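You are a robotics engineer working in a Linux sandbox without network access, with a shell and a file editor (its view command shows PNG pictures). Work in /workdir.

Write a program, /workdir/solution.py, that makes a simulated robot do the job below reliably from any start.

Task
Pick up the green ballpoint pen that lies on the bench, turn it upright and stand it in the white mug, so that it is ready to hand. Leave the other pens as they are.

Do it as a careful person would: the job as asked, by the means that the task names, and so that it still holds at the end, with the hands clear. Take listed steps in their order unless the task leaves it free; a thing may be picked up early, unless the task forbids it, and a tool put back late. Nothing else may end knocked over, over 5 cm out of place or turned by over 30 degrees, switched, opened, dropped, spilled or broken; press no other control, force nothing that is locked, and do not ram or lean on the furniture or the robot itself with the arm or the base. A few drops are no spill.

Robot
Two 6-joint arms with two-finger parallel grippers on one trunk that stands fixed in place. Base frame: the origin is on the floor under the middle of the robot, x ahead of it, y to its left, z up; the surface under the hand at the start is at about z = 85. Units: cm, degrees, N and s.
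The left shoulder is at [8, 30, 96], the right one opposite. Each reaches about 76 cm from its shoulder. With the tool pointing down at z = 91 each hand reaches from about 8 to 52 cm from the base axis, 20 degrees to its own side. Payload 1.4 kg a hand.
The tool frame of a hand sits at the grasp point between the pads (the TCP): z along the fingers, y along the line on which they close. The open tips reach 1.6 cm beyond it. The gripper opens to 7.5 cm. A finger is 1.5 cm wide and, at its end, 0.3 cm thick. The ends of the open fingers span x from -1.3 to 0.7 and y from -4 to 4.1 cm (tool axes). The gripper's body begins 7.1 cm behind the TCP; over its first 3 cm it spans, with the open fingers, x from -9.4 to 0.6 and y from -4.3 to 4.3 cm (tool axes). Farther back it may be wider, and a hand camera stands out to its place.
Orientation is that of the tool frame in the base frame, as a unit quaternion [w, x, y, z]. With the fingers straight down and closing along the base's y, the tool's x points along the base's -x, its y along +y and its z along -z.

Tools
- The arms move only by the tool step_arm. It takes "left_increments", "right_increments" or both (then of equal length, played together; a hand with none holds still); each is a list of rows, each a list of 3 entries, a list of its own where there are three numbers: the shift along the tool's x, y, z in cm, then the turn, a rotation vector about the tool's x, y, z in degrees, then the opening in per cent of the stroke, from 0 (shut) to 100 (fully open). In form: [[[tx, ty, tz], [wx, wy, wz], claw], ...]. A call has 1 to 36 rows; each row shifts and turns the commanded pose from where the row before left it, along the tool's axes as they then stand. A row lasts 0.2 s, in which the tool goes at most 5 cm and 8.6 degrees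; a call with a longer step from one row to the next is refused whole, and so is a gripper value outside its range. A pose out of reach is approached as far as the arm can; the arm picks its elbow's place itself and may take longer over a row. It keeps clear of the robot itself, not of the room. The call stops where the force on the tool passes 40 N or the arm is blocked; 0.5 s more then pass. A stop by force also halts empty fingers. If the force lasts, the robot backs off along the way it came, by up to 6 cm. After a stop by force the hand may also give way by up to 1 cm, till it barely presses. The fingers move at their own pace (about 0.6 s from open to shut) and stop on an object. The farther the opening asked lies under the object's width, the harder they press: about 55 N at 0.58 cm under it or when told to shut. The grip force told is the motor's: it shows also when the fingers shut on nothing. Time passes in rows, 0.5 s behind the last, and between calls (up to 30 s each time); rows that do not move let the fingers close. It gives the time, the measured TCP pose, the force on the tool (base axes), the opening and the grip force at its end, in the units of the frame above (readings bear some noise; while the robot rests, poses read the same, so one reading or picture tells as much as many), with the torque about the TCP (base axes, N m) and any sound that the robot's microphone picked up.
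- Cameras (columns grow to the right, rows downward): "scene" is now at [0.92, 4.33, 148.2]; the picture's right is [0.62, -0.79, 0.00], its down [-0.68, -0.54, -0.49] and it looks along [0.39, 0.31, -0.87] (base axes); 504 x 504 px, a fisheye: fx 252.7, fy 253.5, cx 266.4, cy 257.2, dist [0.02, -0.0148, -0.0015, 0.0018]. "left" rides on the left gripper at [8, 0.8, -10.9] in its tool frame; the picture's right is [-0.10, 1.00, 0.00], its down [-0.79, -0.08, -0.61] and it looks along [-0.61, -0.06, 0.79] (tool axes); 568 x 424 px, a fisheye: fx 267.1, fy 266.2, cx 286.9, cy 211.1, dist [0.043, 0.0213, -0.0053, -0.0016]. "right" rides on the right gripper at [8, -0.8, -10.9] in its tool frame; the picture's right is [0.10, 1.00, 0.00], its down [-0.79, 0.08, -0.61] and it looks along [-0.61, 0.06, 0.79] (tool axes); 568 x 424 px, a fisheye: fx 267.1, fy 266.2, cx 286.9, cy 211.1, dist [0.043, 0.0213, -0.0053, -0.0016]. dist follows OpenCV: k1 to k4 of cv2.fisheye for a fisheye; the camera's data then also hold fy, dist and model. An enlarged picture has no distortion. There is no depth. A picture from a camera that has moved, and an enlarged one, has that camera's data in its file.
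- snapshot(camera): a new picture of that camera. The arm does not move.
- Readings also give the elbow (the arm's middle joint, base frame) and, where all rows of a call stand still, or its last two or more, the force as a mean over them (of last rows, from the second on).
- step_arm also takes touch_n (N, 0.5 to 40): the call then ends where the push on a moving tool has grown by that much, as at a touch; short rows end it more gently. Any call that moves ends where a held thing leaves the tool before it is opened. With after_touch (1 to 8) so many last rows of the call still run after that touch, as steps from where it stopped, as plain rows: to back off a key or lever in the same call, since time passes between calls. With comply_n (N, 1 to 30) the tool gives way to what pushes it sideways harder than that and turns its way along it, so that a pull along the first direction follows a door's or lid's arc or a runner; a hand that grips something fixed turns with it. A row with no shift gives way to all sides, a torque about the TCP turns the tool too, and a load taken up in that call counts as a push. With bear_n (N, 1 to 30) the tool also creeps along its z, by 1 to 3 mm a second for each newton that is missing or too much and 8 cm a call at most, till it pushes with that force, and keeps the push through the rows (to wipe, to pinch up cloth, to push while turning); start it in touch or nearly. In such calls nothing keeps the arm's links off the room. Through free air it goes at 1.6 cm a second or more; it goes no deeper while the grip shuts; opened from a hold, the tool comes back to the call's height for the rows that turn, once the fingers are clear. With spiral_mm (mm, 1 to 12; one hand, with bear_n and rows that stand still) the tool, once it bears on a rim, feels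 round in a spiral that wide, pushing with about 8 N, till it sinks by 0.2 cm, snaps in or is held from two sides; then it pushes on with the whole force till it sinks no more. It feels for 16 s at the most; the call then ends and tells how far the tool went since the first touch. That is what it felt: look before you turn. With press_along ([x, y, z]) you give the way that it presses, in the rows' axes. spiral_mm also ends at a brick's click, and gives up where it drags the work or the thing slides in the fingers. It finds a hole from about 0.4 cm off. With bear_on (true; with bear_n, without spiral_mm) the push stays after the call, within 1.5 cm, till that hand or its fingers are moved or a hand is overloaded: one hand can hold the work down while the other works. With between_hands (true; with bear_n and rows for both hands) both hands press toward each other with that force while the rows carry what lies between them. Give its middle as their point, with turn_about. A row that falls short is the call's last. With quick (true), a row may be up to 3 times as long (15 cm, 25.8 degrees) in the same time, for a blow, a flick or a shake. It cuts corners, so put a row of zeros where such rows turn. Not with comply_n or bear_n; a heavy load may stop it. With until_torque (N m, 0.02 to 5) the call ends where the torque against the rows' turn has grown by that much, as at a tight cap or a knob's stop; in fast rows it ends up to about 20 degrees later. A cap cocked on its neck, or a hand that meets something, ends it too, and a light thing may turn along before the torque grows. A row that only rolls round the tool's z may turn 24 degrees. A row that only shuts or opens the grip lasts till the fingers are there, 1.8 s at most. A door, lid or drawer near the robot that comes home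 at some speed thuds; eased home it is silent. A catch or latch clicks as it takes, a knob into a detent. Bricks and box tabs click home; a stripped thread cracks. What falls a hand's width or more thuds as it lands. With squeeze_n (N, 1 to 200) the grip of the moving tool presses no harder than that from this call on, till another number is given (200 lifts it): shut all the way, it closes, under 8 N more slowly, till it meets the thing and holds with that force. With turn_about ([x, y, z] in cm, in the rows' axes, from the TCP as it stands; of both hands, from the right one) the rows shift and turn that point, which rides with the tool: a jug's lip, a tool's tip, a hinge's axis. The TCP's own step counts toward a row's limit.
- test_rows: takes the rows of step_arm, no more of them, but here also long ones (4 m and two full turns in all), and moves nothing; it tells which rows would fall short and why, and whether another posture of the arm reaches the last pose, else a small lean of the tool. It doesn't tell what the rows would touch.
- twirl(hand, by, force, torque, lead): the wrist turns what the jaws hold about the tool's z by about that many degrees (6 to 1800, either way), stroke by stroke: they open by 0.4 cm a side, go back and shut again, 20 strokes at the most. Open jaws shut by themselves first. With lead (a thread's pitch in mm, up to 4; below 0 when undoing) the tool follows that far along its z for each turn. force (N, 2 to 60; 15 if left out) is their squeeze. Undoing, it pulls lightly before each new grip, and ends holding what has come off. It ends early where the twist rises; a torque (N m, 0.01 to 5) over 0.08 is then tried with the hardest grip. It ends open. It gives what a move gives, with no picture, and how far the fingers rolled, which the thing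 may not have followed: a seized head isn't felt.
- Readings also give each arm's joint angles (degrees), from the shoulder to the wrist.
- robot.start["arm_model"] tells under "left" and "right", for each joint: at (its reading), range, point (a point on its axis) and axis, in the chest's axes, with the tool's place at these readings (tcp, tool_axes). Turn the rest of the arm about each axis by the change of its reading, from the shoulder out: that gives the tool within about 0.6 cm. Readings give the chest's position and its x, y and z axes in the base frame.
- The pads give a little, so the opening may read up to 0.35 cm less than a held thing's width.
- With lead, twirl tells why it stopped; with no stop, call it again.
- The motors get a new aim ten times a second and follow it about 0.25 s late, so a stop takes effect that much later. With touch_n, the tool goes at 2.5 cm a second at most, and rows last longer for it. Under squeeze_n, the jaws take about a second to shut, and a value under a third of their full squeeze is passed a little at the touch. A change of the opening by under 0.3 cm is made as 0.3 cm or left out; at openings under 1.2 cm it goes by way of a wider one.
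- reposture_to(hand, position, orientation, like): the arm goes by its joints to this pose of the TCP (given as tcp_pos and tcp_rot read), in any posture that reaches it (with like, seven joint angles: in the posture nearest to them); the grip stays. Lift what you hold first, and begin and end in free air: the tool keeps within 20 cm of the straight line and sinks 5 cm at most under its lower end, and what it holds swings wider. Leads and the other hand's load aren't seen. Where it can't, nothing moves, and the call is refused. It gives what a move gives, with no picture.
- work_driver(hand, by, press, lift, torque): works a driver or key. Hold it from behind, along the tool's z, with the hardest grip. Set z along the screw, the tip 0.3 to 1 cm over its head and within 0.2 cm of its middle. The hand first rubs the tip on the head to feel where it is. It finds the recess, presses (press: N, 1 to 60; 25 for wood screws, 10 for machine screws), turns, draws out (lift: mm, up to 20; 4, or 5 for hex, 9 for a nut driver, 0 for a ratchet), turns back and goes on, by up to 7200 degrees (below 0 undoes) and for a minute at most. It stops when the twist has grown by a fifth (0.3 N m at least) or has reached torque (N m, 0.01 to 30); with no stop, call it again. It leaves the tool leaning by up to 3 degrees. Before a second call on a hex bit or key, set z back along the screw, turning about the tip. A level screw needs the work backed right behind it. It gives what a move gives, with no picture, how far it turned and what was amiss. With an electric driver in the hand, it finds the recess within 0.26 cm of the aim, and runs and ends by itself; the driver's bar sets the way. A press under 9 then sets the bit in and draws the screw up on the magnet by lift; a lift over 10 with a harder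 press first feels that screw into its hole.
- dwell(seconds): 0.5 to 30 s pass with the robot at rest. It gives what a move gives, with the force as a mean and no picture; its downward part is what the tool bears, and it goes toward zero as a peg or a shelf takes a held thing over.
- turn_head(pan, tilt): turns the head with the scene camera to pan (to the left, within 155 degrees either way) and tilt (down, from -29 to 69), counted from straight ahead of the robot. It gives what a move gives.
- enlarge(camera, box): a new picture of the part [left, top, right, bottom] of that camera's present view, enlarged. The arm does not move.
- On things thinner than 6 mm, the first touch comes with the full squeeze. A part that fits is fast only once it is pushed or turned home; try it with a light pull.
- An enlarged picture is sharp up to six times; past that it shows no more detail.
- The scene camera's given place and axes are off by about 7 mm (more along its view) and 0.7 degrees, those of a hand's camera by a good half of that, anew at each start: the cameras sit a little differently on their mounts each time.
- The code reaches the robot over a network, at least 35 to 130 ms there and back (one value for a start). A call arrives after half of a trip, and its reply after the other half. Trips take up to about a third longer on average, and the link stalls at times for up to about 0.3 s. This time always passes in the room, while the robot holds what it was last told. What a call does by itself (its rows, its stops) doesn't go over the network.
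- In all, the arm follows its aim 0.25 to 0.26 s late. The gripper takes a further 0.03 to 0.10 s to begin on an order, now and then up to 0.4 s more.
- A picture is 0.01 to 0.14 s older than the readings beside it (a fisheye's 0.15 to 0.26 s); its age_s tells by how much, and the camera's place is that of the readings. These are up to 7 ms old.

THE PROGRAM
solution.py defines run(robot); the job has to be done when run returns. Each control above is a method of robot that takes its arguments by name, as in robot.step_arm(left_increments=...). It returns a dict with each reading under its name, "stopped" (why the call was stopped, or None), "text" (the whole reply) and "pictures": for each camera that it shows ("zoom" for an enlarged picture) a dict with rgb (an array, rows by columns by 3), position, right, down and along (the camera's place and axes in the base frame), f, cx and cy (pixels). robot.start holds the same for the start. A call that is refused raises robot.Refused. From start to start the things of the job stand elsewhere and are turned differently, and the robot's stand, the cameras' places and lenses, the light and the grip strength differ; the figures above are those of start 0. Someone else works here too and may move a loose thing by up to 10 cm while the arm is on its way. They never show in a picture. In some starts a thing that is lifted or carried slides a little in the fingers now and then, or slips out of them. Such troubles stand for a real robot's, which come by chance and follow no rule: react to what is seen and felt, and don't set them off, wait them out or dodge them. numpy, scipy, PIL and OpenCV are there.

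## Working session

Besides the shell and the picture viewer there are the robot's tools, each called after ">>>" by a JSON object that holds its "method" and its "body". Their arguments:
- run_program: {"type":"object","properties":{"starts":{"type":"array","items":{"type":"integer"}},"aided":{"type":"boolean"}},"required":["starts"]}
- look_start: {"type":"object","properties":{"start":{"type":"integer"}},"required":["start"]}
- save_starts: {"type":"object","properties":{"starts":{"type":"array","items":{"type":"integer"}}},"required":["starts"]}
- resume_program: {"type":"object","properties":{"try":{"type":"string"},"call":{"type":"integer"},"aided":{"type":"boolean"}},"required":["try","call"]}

Start 0 reads:
clock: 0.0
left_tcp_pos: [30.68, 30.05, 88.36]
left_tcp_rot: [0.002, -0.001, 1.0, -0.003]
left_ft_force: [1.1, -0.3, 0.6]
left_wrist_torque: [-0.02, 0.01, 0.03]
left_gripper_width: 7.51
left_gripper_force: 0.1
left_joint angles: [-0.3, 8.0, 0.0, 118.4, 53.3, 89.7, -0.2]
left_elbow: [11.69, 30.0, 122.07]
right_tcp_pos: [39.71, -30.12, 88.4]
right_tcp_rot: [0.001, -0.003, 1.0, -0.003]
right_ft_force: [0.2, 0.2, 0.0]
right_wrist_torque: [-0.02, -0.01, 0.02]
right_gripper_width: 7.51
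right_gripper_force: 0.0
right_joint angles: [0.1, 26.8, 0.0, 93.4, 59.7, 90.4, -0.2]
right_elbow: [19.91, -29.99, 119.61]
chest position: [-0.01, -0.01, 95.98]
chest axes: [[1.0, 0.0, 0.0], [0.0, 1.0, 0.0], [0.0, 0.0, 1.0]]
head pan, tilt: [38.2, 60.4]
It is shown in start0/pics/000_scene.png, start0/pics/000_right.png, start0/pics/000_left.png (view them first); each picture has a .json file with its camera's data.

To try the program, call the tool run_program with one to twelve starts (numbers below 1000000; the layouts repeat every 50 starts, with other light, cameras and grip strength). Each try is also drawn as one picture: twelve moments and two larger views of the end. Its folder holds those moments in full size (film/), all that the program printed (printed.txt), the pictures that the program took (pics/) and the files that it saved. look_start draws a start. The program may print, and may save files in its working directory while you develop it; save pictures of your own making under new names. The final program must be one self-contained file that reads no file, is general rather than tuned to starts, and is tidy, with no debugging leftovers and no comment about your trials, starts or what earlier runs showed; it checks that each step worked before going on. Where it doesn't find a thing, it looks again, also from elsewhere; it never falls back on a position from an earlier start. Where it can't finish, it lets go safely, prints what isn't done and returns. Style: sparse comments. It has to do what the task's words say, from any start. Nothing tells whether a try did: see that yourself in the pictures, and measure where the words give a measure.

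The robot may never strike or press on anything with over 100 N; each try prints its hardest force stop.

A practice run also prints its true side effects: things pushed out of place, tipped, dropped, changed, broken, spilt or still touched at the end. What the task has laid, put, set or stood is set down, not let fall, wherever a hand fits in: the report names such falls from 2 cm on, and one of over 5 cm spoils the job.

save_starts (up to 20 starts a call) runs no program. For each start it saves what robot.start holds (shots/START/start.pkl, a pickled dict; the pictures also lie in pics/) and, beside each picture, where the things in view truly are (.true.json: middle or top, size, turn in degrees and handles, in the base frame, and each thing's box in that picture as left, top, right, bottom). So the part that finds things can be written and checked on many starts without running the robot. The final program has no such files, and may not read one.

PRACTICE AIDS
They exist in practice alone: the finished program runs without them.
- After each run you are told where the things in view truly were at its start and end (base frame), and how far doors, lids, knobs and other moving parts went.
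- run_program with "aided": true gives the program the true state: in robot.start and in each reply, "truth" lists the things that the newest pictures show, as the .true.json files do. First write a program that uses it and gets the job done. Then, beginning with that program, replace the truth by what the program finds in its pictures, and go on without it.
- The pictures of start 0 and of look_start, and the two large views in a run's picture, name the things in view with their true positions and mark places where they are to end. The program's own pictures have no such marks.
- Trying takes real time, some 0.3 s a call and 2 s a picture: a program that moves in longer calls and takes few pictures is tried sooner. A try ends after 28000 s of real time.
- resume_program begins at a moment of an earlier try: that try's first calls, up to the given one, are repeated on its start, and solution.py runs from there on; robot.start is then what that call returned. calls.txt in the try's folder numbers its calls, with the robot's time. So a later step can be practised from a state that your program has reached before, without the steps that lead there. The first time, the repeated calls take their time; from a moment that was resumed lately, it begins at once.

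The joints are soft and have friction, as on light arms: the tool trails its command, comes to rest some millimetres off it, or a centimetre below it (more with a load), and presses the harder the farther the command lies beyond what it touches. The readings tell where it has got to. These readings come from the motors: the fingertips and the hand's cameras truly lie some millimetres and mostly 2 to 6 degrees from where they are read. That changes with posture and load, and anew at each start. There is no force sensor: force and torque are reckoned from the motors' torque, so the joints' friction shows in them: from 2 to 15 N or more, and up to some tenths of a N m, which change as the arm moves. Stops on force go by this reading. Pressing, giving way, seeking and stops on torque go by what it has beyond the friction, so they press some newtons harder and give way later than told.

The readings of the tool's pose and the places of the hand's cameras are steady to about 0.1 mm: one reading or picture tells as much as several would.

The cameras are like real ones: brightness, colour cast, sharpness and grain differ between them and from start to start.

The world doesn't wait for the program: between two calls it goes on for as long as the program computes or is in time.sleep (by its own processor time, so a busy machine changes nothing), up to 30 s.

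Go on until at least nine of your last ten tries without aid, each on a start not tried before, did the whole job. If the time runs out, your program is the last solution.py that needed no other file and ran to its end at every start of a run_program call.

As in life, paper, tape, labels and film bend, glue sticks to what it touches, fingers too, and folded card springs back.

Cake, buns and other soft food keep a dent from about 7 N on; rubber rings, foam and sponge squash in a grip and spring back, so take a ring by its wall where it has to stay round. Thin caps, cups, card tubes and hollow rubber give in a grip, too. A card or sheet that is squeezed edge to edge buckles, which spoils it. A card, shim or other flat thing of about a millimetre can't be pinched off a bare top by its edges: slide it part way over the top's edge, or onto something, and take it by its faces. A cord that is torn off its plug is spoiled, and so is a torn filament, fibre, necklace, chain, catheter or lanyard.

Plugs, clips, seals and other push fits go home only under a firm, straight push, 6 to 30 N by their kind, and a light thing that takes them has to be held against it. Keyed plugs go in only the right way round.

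```bash
cd /workdir; ls -laR . | head -50; cat start0/pics/*.json; nproc; python3 -V
```

```text
.:
total 16
drwxr-xr-x  4 agent agent 4096 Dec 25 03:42 .
drwxr-xr-x 22 root  root  4096 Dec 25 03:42 ..
drwxr-xr-x  2 agent agent 4096 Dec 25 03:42 pics
drwxr-xr-x  3 agent agent 4096 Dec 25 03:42 start0

./pics:
total 8
drwxr-xr-x 2 agent agent 4096 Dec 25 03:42 .
drwxr-xr-x 4 agent agent 4096 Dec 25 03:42 ..

./start0:
total 12
drwxr-xr-x 3 agent agent 4096 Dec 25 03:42 .
drwxr-xr-x 4 agent agent 4096 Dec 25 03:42 ..
drwxr-xr-x 2 agent agent 4096 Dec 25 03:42 pics

./start0/pics:
total 940
drwxr-xr-x 2 agent agent   4096 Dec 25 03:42 .
drwxr-xr-x 3 agent agent   4096 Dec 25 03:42 ..
-rw-r--r-- 1 agent agent    272 Jan  1  1970 000_left.json
-rw-r--r-- 1 agent agent 308056 Jan  1  1970 000_left.png
-rw-r--r-- 1 agent agent    273 Jan  1  1970 000_right.json
-rw-r--r-- 1 agent agent 269515 Jan  1  1970 000_right.png
-rw-r--r-- 1 agent agent    266 Jan  1  1970 000_scene.json
-rw-r--r-- 1 agent agent 359216 Jan  1  1970 000_scene.png
{"position": [22.58, 30.84, 99.23], "right": [0.0952, 0.9955, -0.0062], "down": [0.7843, -0.0712, 0.6162], "along": [0.613, -0.0635, -0.7875], "f": 267.1, "cx": 286.9, "cy": 211.1, "fy": 266.2, "dist": [0.043, 0.0213, -0.0053, -0.0016], "model": "fisheye", "age_s": 0.217}{"position": [31.66, -30.74, 99.33], "right": [-0.1037, 0.9946, -0.0087], "down": [0.7855, 0.0872, 0.6127], "along": [0.6101, 0.0567, -0.7903], "f": 267.1, "cx": 286.9, "cy": 211.1, "fy": 266.2, "dist": [0.043, 0.0213, -0.0053, -0.0016], "model": "fisheye", "age_s": 0.182}{"position": [0.92, 4.33, 148.2], "right": [0.6181, -0.7861, 0.0], "down": [-0.6837, -0.5376, -0.4935], "along": [0.388, 0.3051, -0.8697], "f": 252.7, "cx": 266.4, "cy": 257.2, "fy": 253.5, "dist": [0.02, -0.0148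, -0.0015, 0.0018], "model": "fisheye", "age_s": 0.25}2
Python 3.13.15
```

View /workdir/start0/pics/000_scene.png

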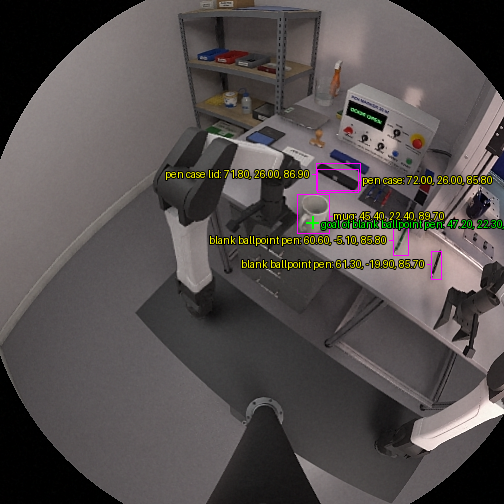

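View /workdir/start0/pics/000_left.png

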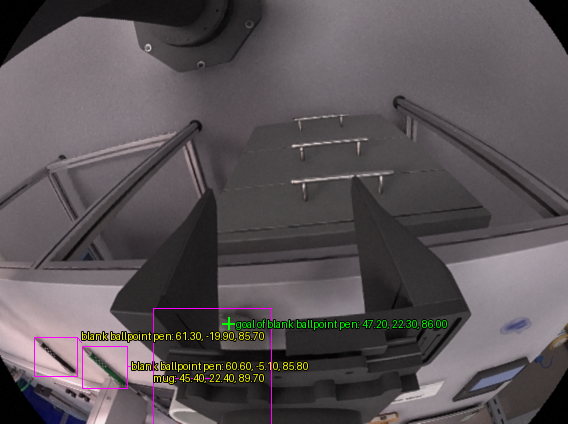

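View /workdir/start0/pics/000_right.png

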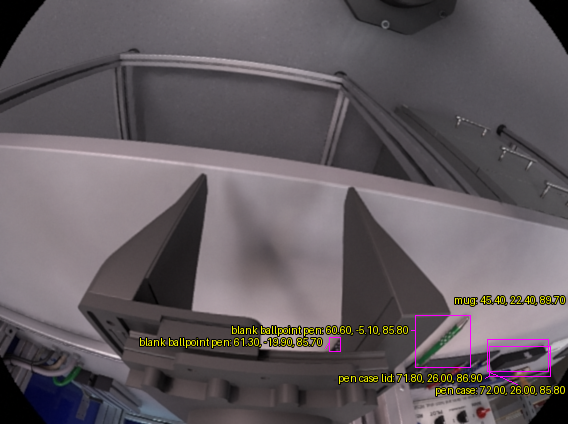

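>>> {"method": "save_starts", "body": {"starts": [0,1,2,3,4,5,6,7,8,9,10,11,12,13,14,15,16,17,18,19]}}

```text
shots/0: start.pkl, pics/000_scene.true.json, pics/000_right.true.json, pics/000_left.true.json
shots/1: start.pkl, pics/000_scene.true.json, pics/000_right.true.json, pics/000_left.true.json
shots/2: start.pkl, pics/000_scene.true.json, pics/000_right.true.json, pics/000_left.true.json
shots/3: start.pkl, pics/000_scene.true.json, pics/000_right.true.json, pics/000_left.true.json
shots/4: start.pkl, pics/000_scene.true.json, pics/000_right.true.json, pics/000_left.true.json
shots/5: start.pkl, pics/000_scene.true.json, pics/000_right.true.json, pics/000_left.true.json
shots/6: start.pkl, pics/000_scene.true.json, pics/000_right.true.json, pics/000_left.true.json
shots/7: start.pkl, pics/000_scene.true.json, pics/000_right.true.json, pics/000_left.true.json
shots/8: start.pkl, pics/000_scene.true.json, pics/000_right.true.json, pics/000_left.true.json
shots/9: start.pkl, pics/000_scene.true.json, pics/000_right.true.json, pics/000_left.true.json
shots/10: start.pkl, pics/000_scene.true.json, pics/000_right.true.json, pics/000_left.true.json
shots/11: start.pkl, pics/000_scene.true.json, pics/000_right.true.json, pics/000_left.true.json
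shots/12: start.pkl, pics/000_scene.true.json, pics/000_right.true.json, pics/000_left.true.json
shots/13: start.pkl, pics/000_scene.true.json, pics/000_right.true.json, pics/000_left.true.json
shots/14: start.pkl, pics/000_scene.true.json, pics/000_right.true.json, pics/000_left.true.json
shots/15: start.pkl, pics/000_scene.true.json, pics/000_right.true.json, pics/000_left.true.json
shots/16: start.pkl, pics/000_scene.true.json, pics/000_right.true.json, pics/000_left.true.json
shots/17: start.pkl, pics/000_scene.true.json, pics/000_right.true.json, pics/000_left.true.json
shots/18: start.pkl, pics/000_scene.true.json, pics/000_right.true.json, pics/000_left.true.json
shots/19: start.pkl, pics/000_scene.true.json, pics/000_right.true.json, pics/000_left.true.json
```

>>> {"method": "look_start", "body": {"start": 1}}

```text
clock: 0.0
left_tcp_pos: [39.89, 30.08, 88.5]
left_tcp_rot: [0.004, 0.0, 1.0, -0.003]
left_ft_force: [-0.8, 0.1, 0.6]
left_wrist_torque: [-0.01, 0.02, -0.01]
left_gripper_width: 7.5
left_gripper_force: 0.0
left_joint angles: [-0.3, 26.8, 0.0, 93.1, 59.7, 89.6, -0.2]
left_elbow: [19.9, 30.1, 119.61]
right_tcp_pos: [39.72, -30.32, 88.46]
right_tcp_rot: [0.001, 0.001, 1.0, -0.004]
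right_ft_force: [-0.6, -0.7, 0.8]
right_wrist_torque: [-0.04, -0.01, 0.01]
right_gripper_width: 7.5
right_gripper_force: 0.1
right_joint angles: [-0.3, 26.8, 0.0, 93.3, 59.9, 90.4, -0.3]
right_elbow: [19.89, -30.12, 119.61]
chest position: [-0.0, 0.01, 95.99]
chest axes: [[1.0, 0.0, 0.0], [0.0, 1.0, 0.0], [0.0, 0.0, 1.0]]
head pan, tilt: [-15.4, 64.3]
pictures: runs/002_start1/pics/000_scene.png, runs/002_start1/pics/000_right.png, runs/002_start1/pics/000_left.png
```

>>> {"method": "save_starts", "body": {"starts": [20,21,22,23,24,25,26,27,28,29,30,31,32,33,34,35,36,37,38,39]}}

```text
shots/20: start.pkl, pics/000_scene.true.json, pics/000_right.true.json, pics/000_left.true.json
shots/21: start.pkl, pics/000_scene.true.json, pics/000_right.true.json, pics/000_left.true.json
shots/22: start.pkl, pics/000_scene.true.json, pics/000_right.true.json, pics/000_left.true.json
shots/23: start.pkl, pics/000_scene.true.json, pics/000_right.true.json, pics/000_left.true.json
shots/24: start.pkl, pics/000_scene.true.json, pics/000_right.true.json, pics/000_left.true.json
shots/25: start.pkl, pics/000_scene.true.json, pics/000_right.true.json, pics/000_left.true.json
shots/26: start.pkl, pics/000_scene.true.json, pics/000_right.true.json, pics/000_left.true.json
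shots/27: start.pkl, pics/000_scene.true.json, pics/000_right.true.json, pics/000_left.true.json
shots/28: start.pkl, pics/000_scene.true.json, pics/000_right.true.json, pics/000_left.true.json
shots/29: start.pkl, pics/000_scene.true.json, pics/000_right.true.json, pics/000_left.true.json
shots/30: start.pkl, pics/000_scene.true.json, pics/000_right.true.json, pics/000_left.true.json
shots/31: start.pkl, pics/000_scene.true.json, pics/000_right.true.json, pics/000_left.true.json
shots/32: start.pkl, pics/000_scene.true.json, pics/000_right.true.json, pics/000_left.true.json
shots/33: start.pkl, pics/000_scene.true.json, pics/000_right.true.json, pics/000_left.true.json
shots/34: start.pkl, pics/000_scene.true.json, pics/000_right.true.json, pics/000_left.true.json
shots/35: start.pkl, pics/000_scene.true.json, pics/000_right.true.json, pics/000_left.true.json
shots/36: start.pkl, pics/000_scene.true.json, pics/000_right.true.json, pics/000_left.true.json
shots/37: start.pkl, pics/000_scene.true.json, pics/000_right.true.json, pics/000_left.true.json
shots/38: start.pkl, pics/000_scene.true.json, pics/000_right.true.json, pics/000_left.true.json
shots/39: start.pkl, pics/000_scene.true.json, pics/000_right.true.json, pics/000_left.true.json
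```

```bash
cd /workdir; cat shots/0/pics/000_scene.true.json; echo; ls shots/0/pics; python3 -c "
import pickle
d=pickle.load(open('shots/0/start.pkl','rb'))
for k,v in d.items():
    if k=='pictures':
        for c,p in v.items(): print(c,{kk:(vv if kk!='rgb' else vv.shape) for kk,vv in p.items()})
    else: print(k,repr(v))
"
```

```text
{"time_s": 0.0, "things": [{"name": "blank ballpoint pen", "centre": [60.6, -5.1, 85.8], "size": [1.5, 1.0, 12.7], "yaw": 85.0, "tilt": 89, "foot_top_z": [84.8, 86.8], "box": [393, 228, 408, 255]}, {"name": "mug", "centre": [45.4, 22.4, 89.7], "size": [11.6, 7.8, 9.5], "yaw": 177.0, "tilt": 0, "foot_top_z": [85.0, 94.5], "handles": [[40.1, 22.7, 90.5]], "box": [297, 194, 329, 233]}, {"name": "blank ballpoint pen", "centre": [61.3, -19.9, 85.7], "size": [1.5, 1.0, 12.7], "yaw": -90.0, "tilt": 90, "foot_top_z": [84.9, 86.6], "box": [431, 251, 441, 279]}, {"name": "pen case lid", "centre": [71.8, 26.0, 86.9], "handles": [[69.7, 26.0, 86.9]], "moves": "turns", "axis": [0.0, 1.0, 0.0], "pivot": [74.1, 26.0, 86.7], "now": -0.0, "shut_open": [0.0, 100.0], "box": [316, 163, 360, 190]}, {"name": "pen case", "centre": [72.0, 26.0, 85.8], "size": [16.5, 4.0, 1.7], "yaw": -90.0, "tilt": 0, "foot_top_z": [85.0, 86.7], "box": [317, 169, 358, 192]}]}
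000_left.json
000_left.png
000_left.true.json
000_right.json
000_right.png
000_right.true.json
000_scene.json
000_scene.png
000_scene.true.json
stopped None
text 'clock: 0.0\nleft_tcp_pos: [30.68, 30.05, 88.36]\nleft_tcp_rot: [0.002, -0.001, 1.0, -0.003]\nleft_ft_force: [1.1, -0.3, 0.6]\nleft_wrist_torque: [-0.02, 0.01, 0.03]\nleft_gripper_width: 7.51\nleft_gripper_force: 0.1\nleft_joint angles: [-0.3, 8.0, 0.0, 118.4, 53.3, 89.7, -0.2]\nleft_elbow: [11.69, 30.0, 122.07]\nright_tcp_pos: [39.71, -30.12, 88.4]\nright_tcp_rot: [0.001, -0.003, 1.0, -0.003]\nright_ft_force: [0.2, 0.2, 0.0]\nright_wrist_torque: [-0.02, -0.01, 0.02]\nright_gripper_width: 7.51\nright_gripper_force: 0.0\nright_joint angles: [0.1, 26.8, 0.0, 93.4, 59.7, 90.4, -0.2]\nright_elbow: [19.91, -29.99, 119.61]\nchest position: [-0.01, -0.01, 95.98]\nchest axes: [[1.0, 0.0, 0.0], [0.0, 1.0, 0.0], [0.0, 0.0, 1.0]]\nhead pan, tilt: [38.2, 60.4]'
clock 0.0
left_tcp_pos [30.68, 30.05, 88.36]
left_tcp_rot [0.002, -0.001, 1.0, -0.003]
left_ft_force [1.1, -0.3, 0.6]
left_wrist_torque [-0.02, 0.01, 0.03]
left_gripper_width 7.51
left_gripper_force 0.1
left_joint angles [-0.3, 8.0, 0.0, 118.4, 53.3, 89.7, -0.2]
left_elbow [11.69, 30.0, 122.07]
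right_tcp_pos [39.71, -30.12, 88.4]
right_tcp_rot [0.001, -0.003, 1.0, -0.003]
right_ft_force [0.2, 0.2, 0.0]
right_wrist_torque [-0.02, -0.01, 0.02]
right_gripper_width 7.51
right_gripper_force 0.0
right_joint angles [0.1, 26.8, 0.0, 93.4, 59.7, 90.4, -0.2]
right_elbow [19.91, -29.99, 119.61]
chest position [-0.01, -0.01, 95.98]
chest axes [[1.0, 0.0, 0.0], [0.0, 1.0, 0.0], [0.0, 0.0, 1.0]]
head pan, tilt [38.2, 60.4]
scene {'position': array([  0.92,   4.33, 148.2 ]), 'right': array([ 0.6181, -0.7861,  0.    ]), 'down': array([-0.6837, -0.5376, -0.4935]), 'along': array([ 0.388 ,  0.3051, -0.8697]), 'f': 252.7, 'cx': 266.4, 'cy': 257.2, 'fy': 253.5, 'dist': array([ 0.02  , -0.0148, -0.0015,  0.0018]), 'model': 'fisheye', 'age_s': 0.25, 'rgb': (504, 504, 3)}
right {'position': array([ 31.66, -30.74,  99.33]), 'right': array([-0.1037,  0.9946, -0.0087]), 'down': array([0.7855, 0.0872, 0.6127]), 'along': array([ 0.6101,  0.0567, -0.7903]), 'f': 267.1, 'cx': 286.9, 'cy': 211.1, 'fy': 266.2, 'dist': array([ 0.043 ,  0.0213, -0.0053, -0.0016]), 'model': 'fisheye', 'age_s': 0.182, 'rgb': (424, 568, 3)}
left {'position': array([22.58, 30.84, 99.23]), 'right': array([ 0.0952,  0.9955, -0.0062]), 'down': array([ 0.7843, -0.0712,  0.6162]), 'along': array([ 0.613 , -0.0635, -0.7875]), 'f': 267.1, 'cx': 286.9, 'cy': 211.1, 'fy': 266.2, 'dist': array([ 0.043 ,  0.0213, -0.0053, -0.0016]), 'model': 'fisheye', 'age_s': 0.217, 'rgb': (424, 568, 3)}
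arm_model {'left': {'at': [-0.32, 8.04, 0.0, 118.37, 53.32, 89.68, -0.24], 'range': [[-148.0, 173.0], [-88.0, 118.0], [0.0, 0.0], [2.0, 175.0], [-88.0, 88.0], [2.0, 178.0], [-118.0, 118.0]], 'point': [[6.0, 30.0, -4.09], [8.0, 30.01, 0.0], [8.0, 30.01, 0.0], [11.69, 30.03, 26.14], [34.97, 30.16, 16.42], [38.96, 30.18, 9.04], [35.02, 30.14, 5.49]], 'axis': [[0.0, 0.0, -1.0], [-0.0055, 1.0, 0.0], [0.0, 0.0, 0.0], [-0.0055, 1.0, 0.0], [-0.0055, 1.0, 0.0], [1.0, 0.0055, 0.0047], [-0.0047, 0.0056, 1.0]], 'slides': [False, False, False, False, False, False, False], 'tcp': [30.69, 30.06, -7.63], 'tool_axes': [[-1.0, -0.0014, -0.0047], [-0.0014, 1.0, -0.0056], [0.0047, -0.0056, -1.0]]}, 'right': {'at': [0.06, 26.77, 0.0, 93.4, 59.73, 90.43, -0.25], 'range': [[-148.0, 173.0], [-88.0, 118.0], [0.0, 0.0], [2.0, 175.0], [-88.0, 88.0], [2.0, 178.0], [-118.0, 118.0]], 'point': [[6.0, -30.0, -4.09], [8.0, -30.0, 0.0], [8.0, -30.0, 0.0], [19.89, -29.98, 23.57], [44.09, -29.96, 16.45], [48.05, -29.96, 9.06], [44.11, -29.99, 5.52]], 'axis': [[0.0, 0.0, 1.0], [-0.001, 1.0, 0.0], [0.0, 0.0, 0.0], [-0.001, 1.0, 0.0], [-0.001, 1.0, 0.0], [-1.0, -0.001, -0.0018], [0.0018, -0.0076, -1.0]], 'slides': [False, False, False, False, False, False, False], 'tcp': [39.73, -30.11, -7.59], 'tool_axes': [[-1.0, -0.0054, -0.0018], [-0.0053, 1.0, -0.0076], [0.0018, -0.0076, -1.0]]}}
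```

View /workdir/runs/002_start1/pics/000_scene.png

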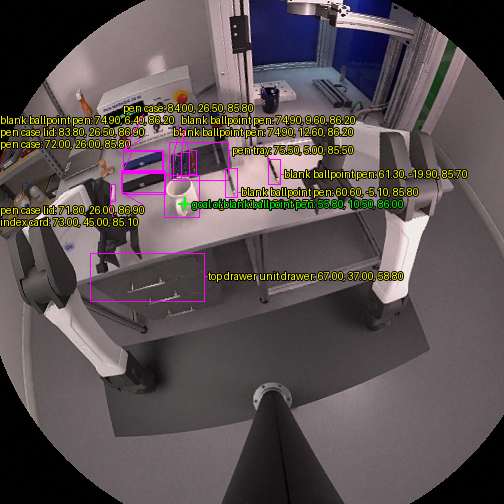

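>>> {"method": "save_starts", "body": {"starts": [40,41,42,43,44,45,46,47,48,49,50,51,52,53,54,55,56,57,58,59]}}

```text
shots/40: start.pkl, pics/000_scene.true.json, pics/000_right.true.json, pics/000_left.true.json
shots/41: start.pkl, pics/000_scene.true.json, pics/000_right.true.json, pics/000_left.true.json
shots/42: start.pkl, pics/000_scene.true.json, pics/000_right.true.json, pics/000_left.true.json
shots/43: start.pkl, pics/000_scene.true.json, pics/000_right.true.json, pics/000_left.true.json
shots/44: start.pkl, pics/000_scene.true.json, pics/000_right.true.json, pics/000_left.true.json
shots/45: start.pkl, pics/000_scene.true.json, pics/000_right.true.json, pics/000_left.true.json
shots/46: start.pkl, pics/000_scene.true.json, pics/000_right.true.json, pics/000_left.true.json
shots/47: start.pkl, pics/000_scene.true.json, pics/000_right.true.json, pics/000_left.true.json
shots/48: start.pkl, pics/000_scene.true.json, pics/000_right.true.json, pics/000_left.true.json
shots/49: start.pkl, pics/000_scene.true.json, pics/000_right.true.json, pics/000_left.true.json
shots/50: start.pkl, pics/000_scene.true.json, pics/000_right.true.json, pics/000_left.true.json
shots/51: start.pkl, pics/000_scene.true.json, pics/000_right.true.json, pics/000_left.true.json
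shots/52: start.pkl, pics/000_scene.true.json, pics/000_right.true.json, pics/000_left.true.json
shots/53: start.pkl, pics/000_scene.true.json, pics/000_right.true.json, pics/000_left.true.json
shots/54: start.pkl, pics/000_scene.true.json, pics/000_right.true.json, pics/000_left.true.json
shots/55: start.pkl, pics/000_scene.true.json, pics/000_right.true.json, pics/000_left.true.json
shots/56: start.pkl, pics/000_scene.true.json, pics/000_right.true.json, pics/000_left.true.json
shots/57: start.pkl, pics/000_scene.true.json, pics/000_right.true.json, pics/000_left.true.json
shots/58: start.pkl, pics/000_scene.true.json, pics/000_right.true.json, pics/000_left.true.json
shots/59: start.pkl, pics/000_scene.true.json, pics/000_right.true.json, pics/000_left.true.json
```

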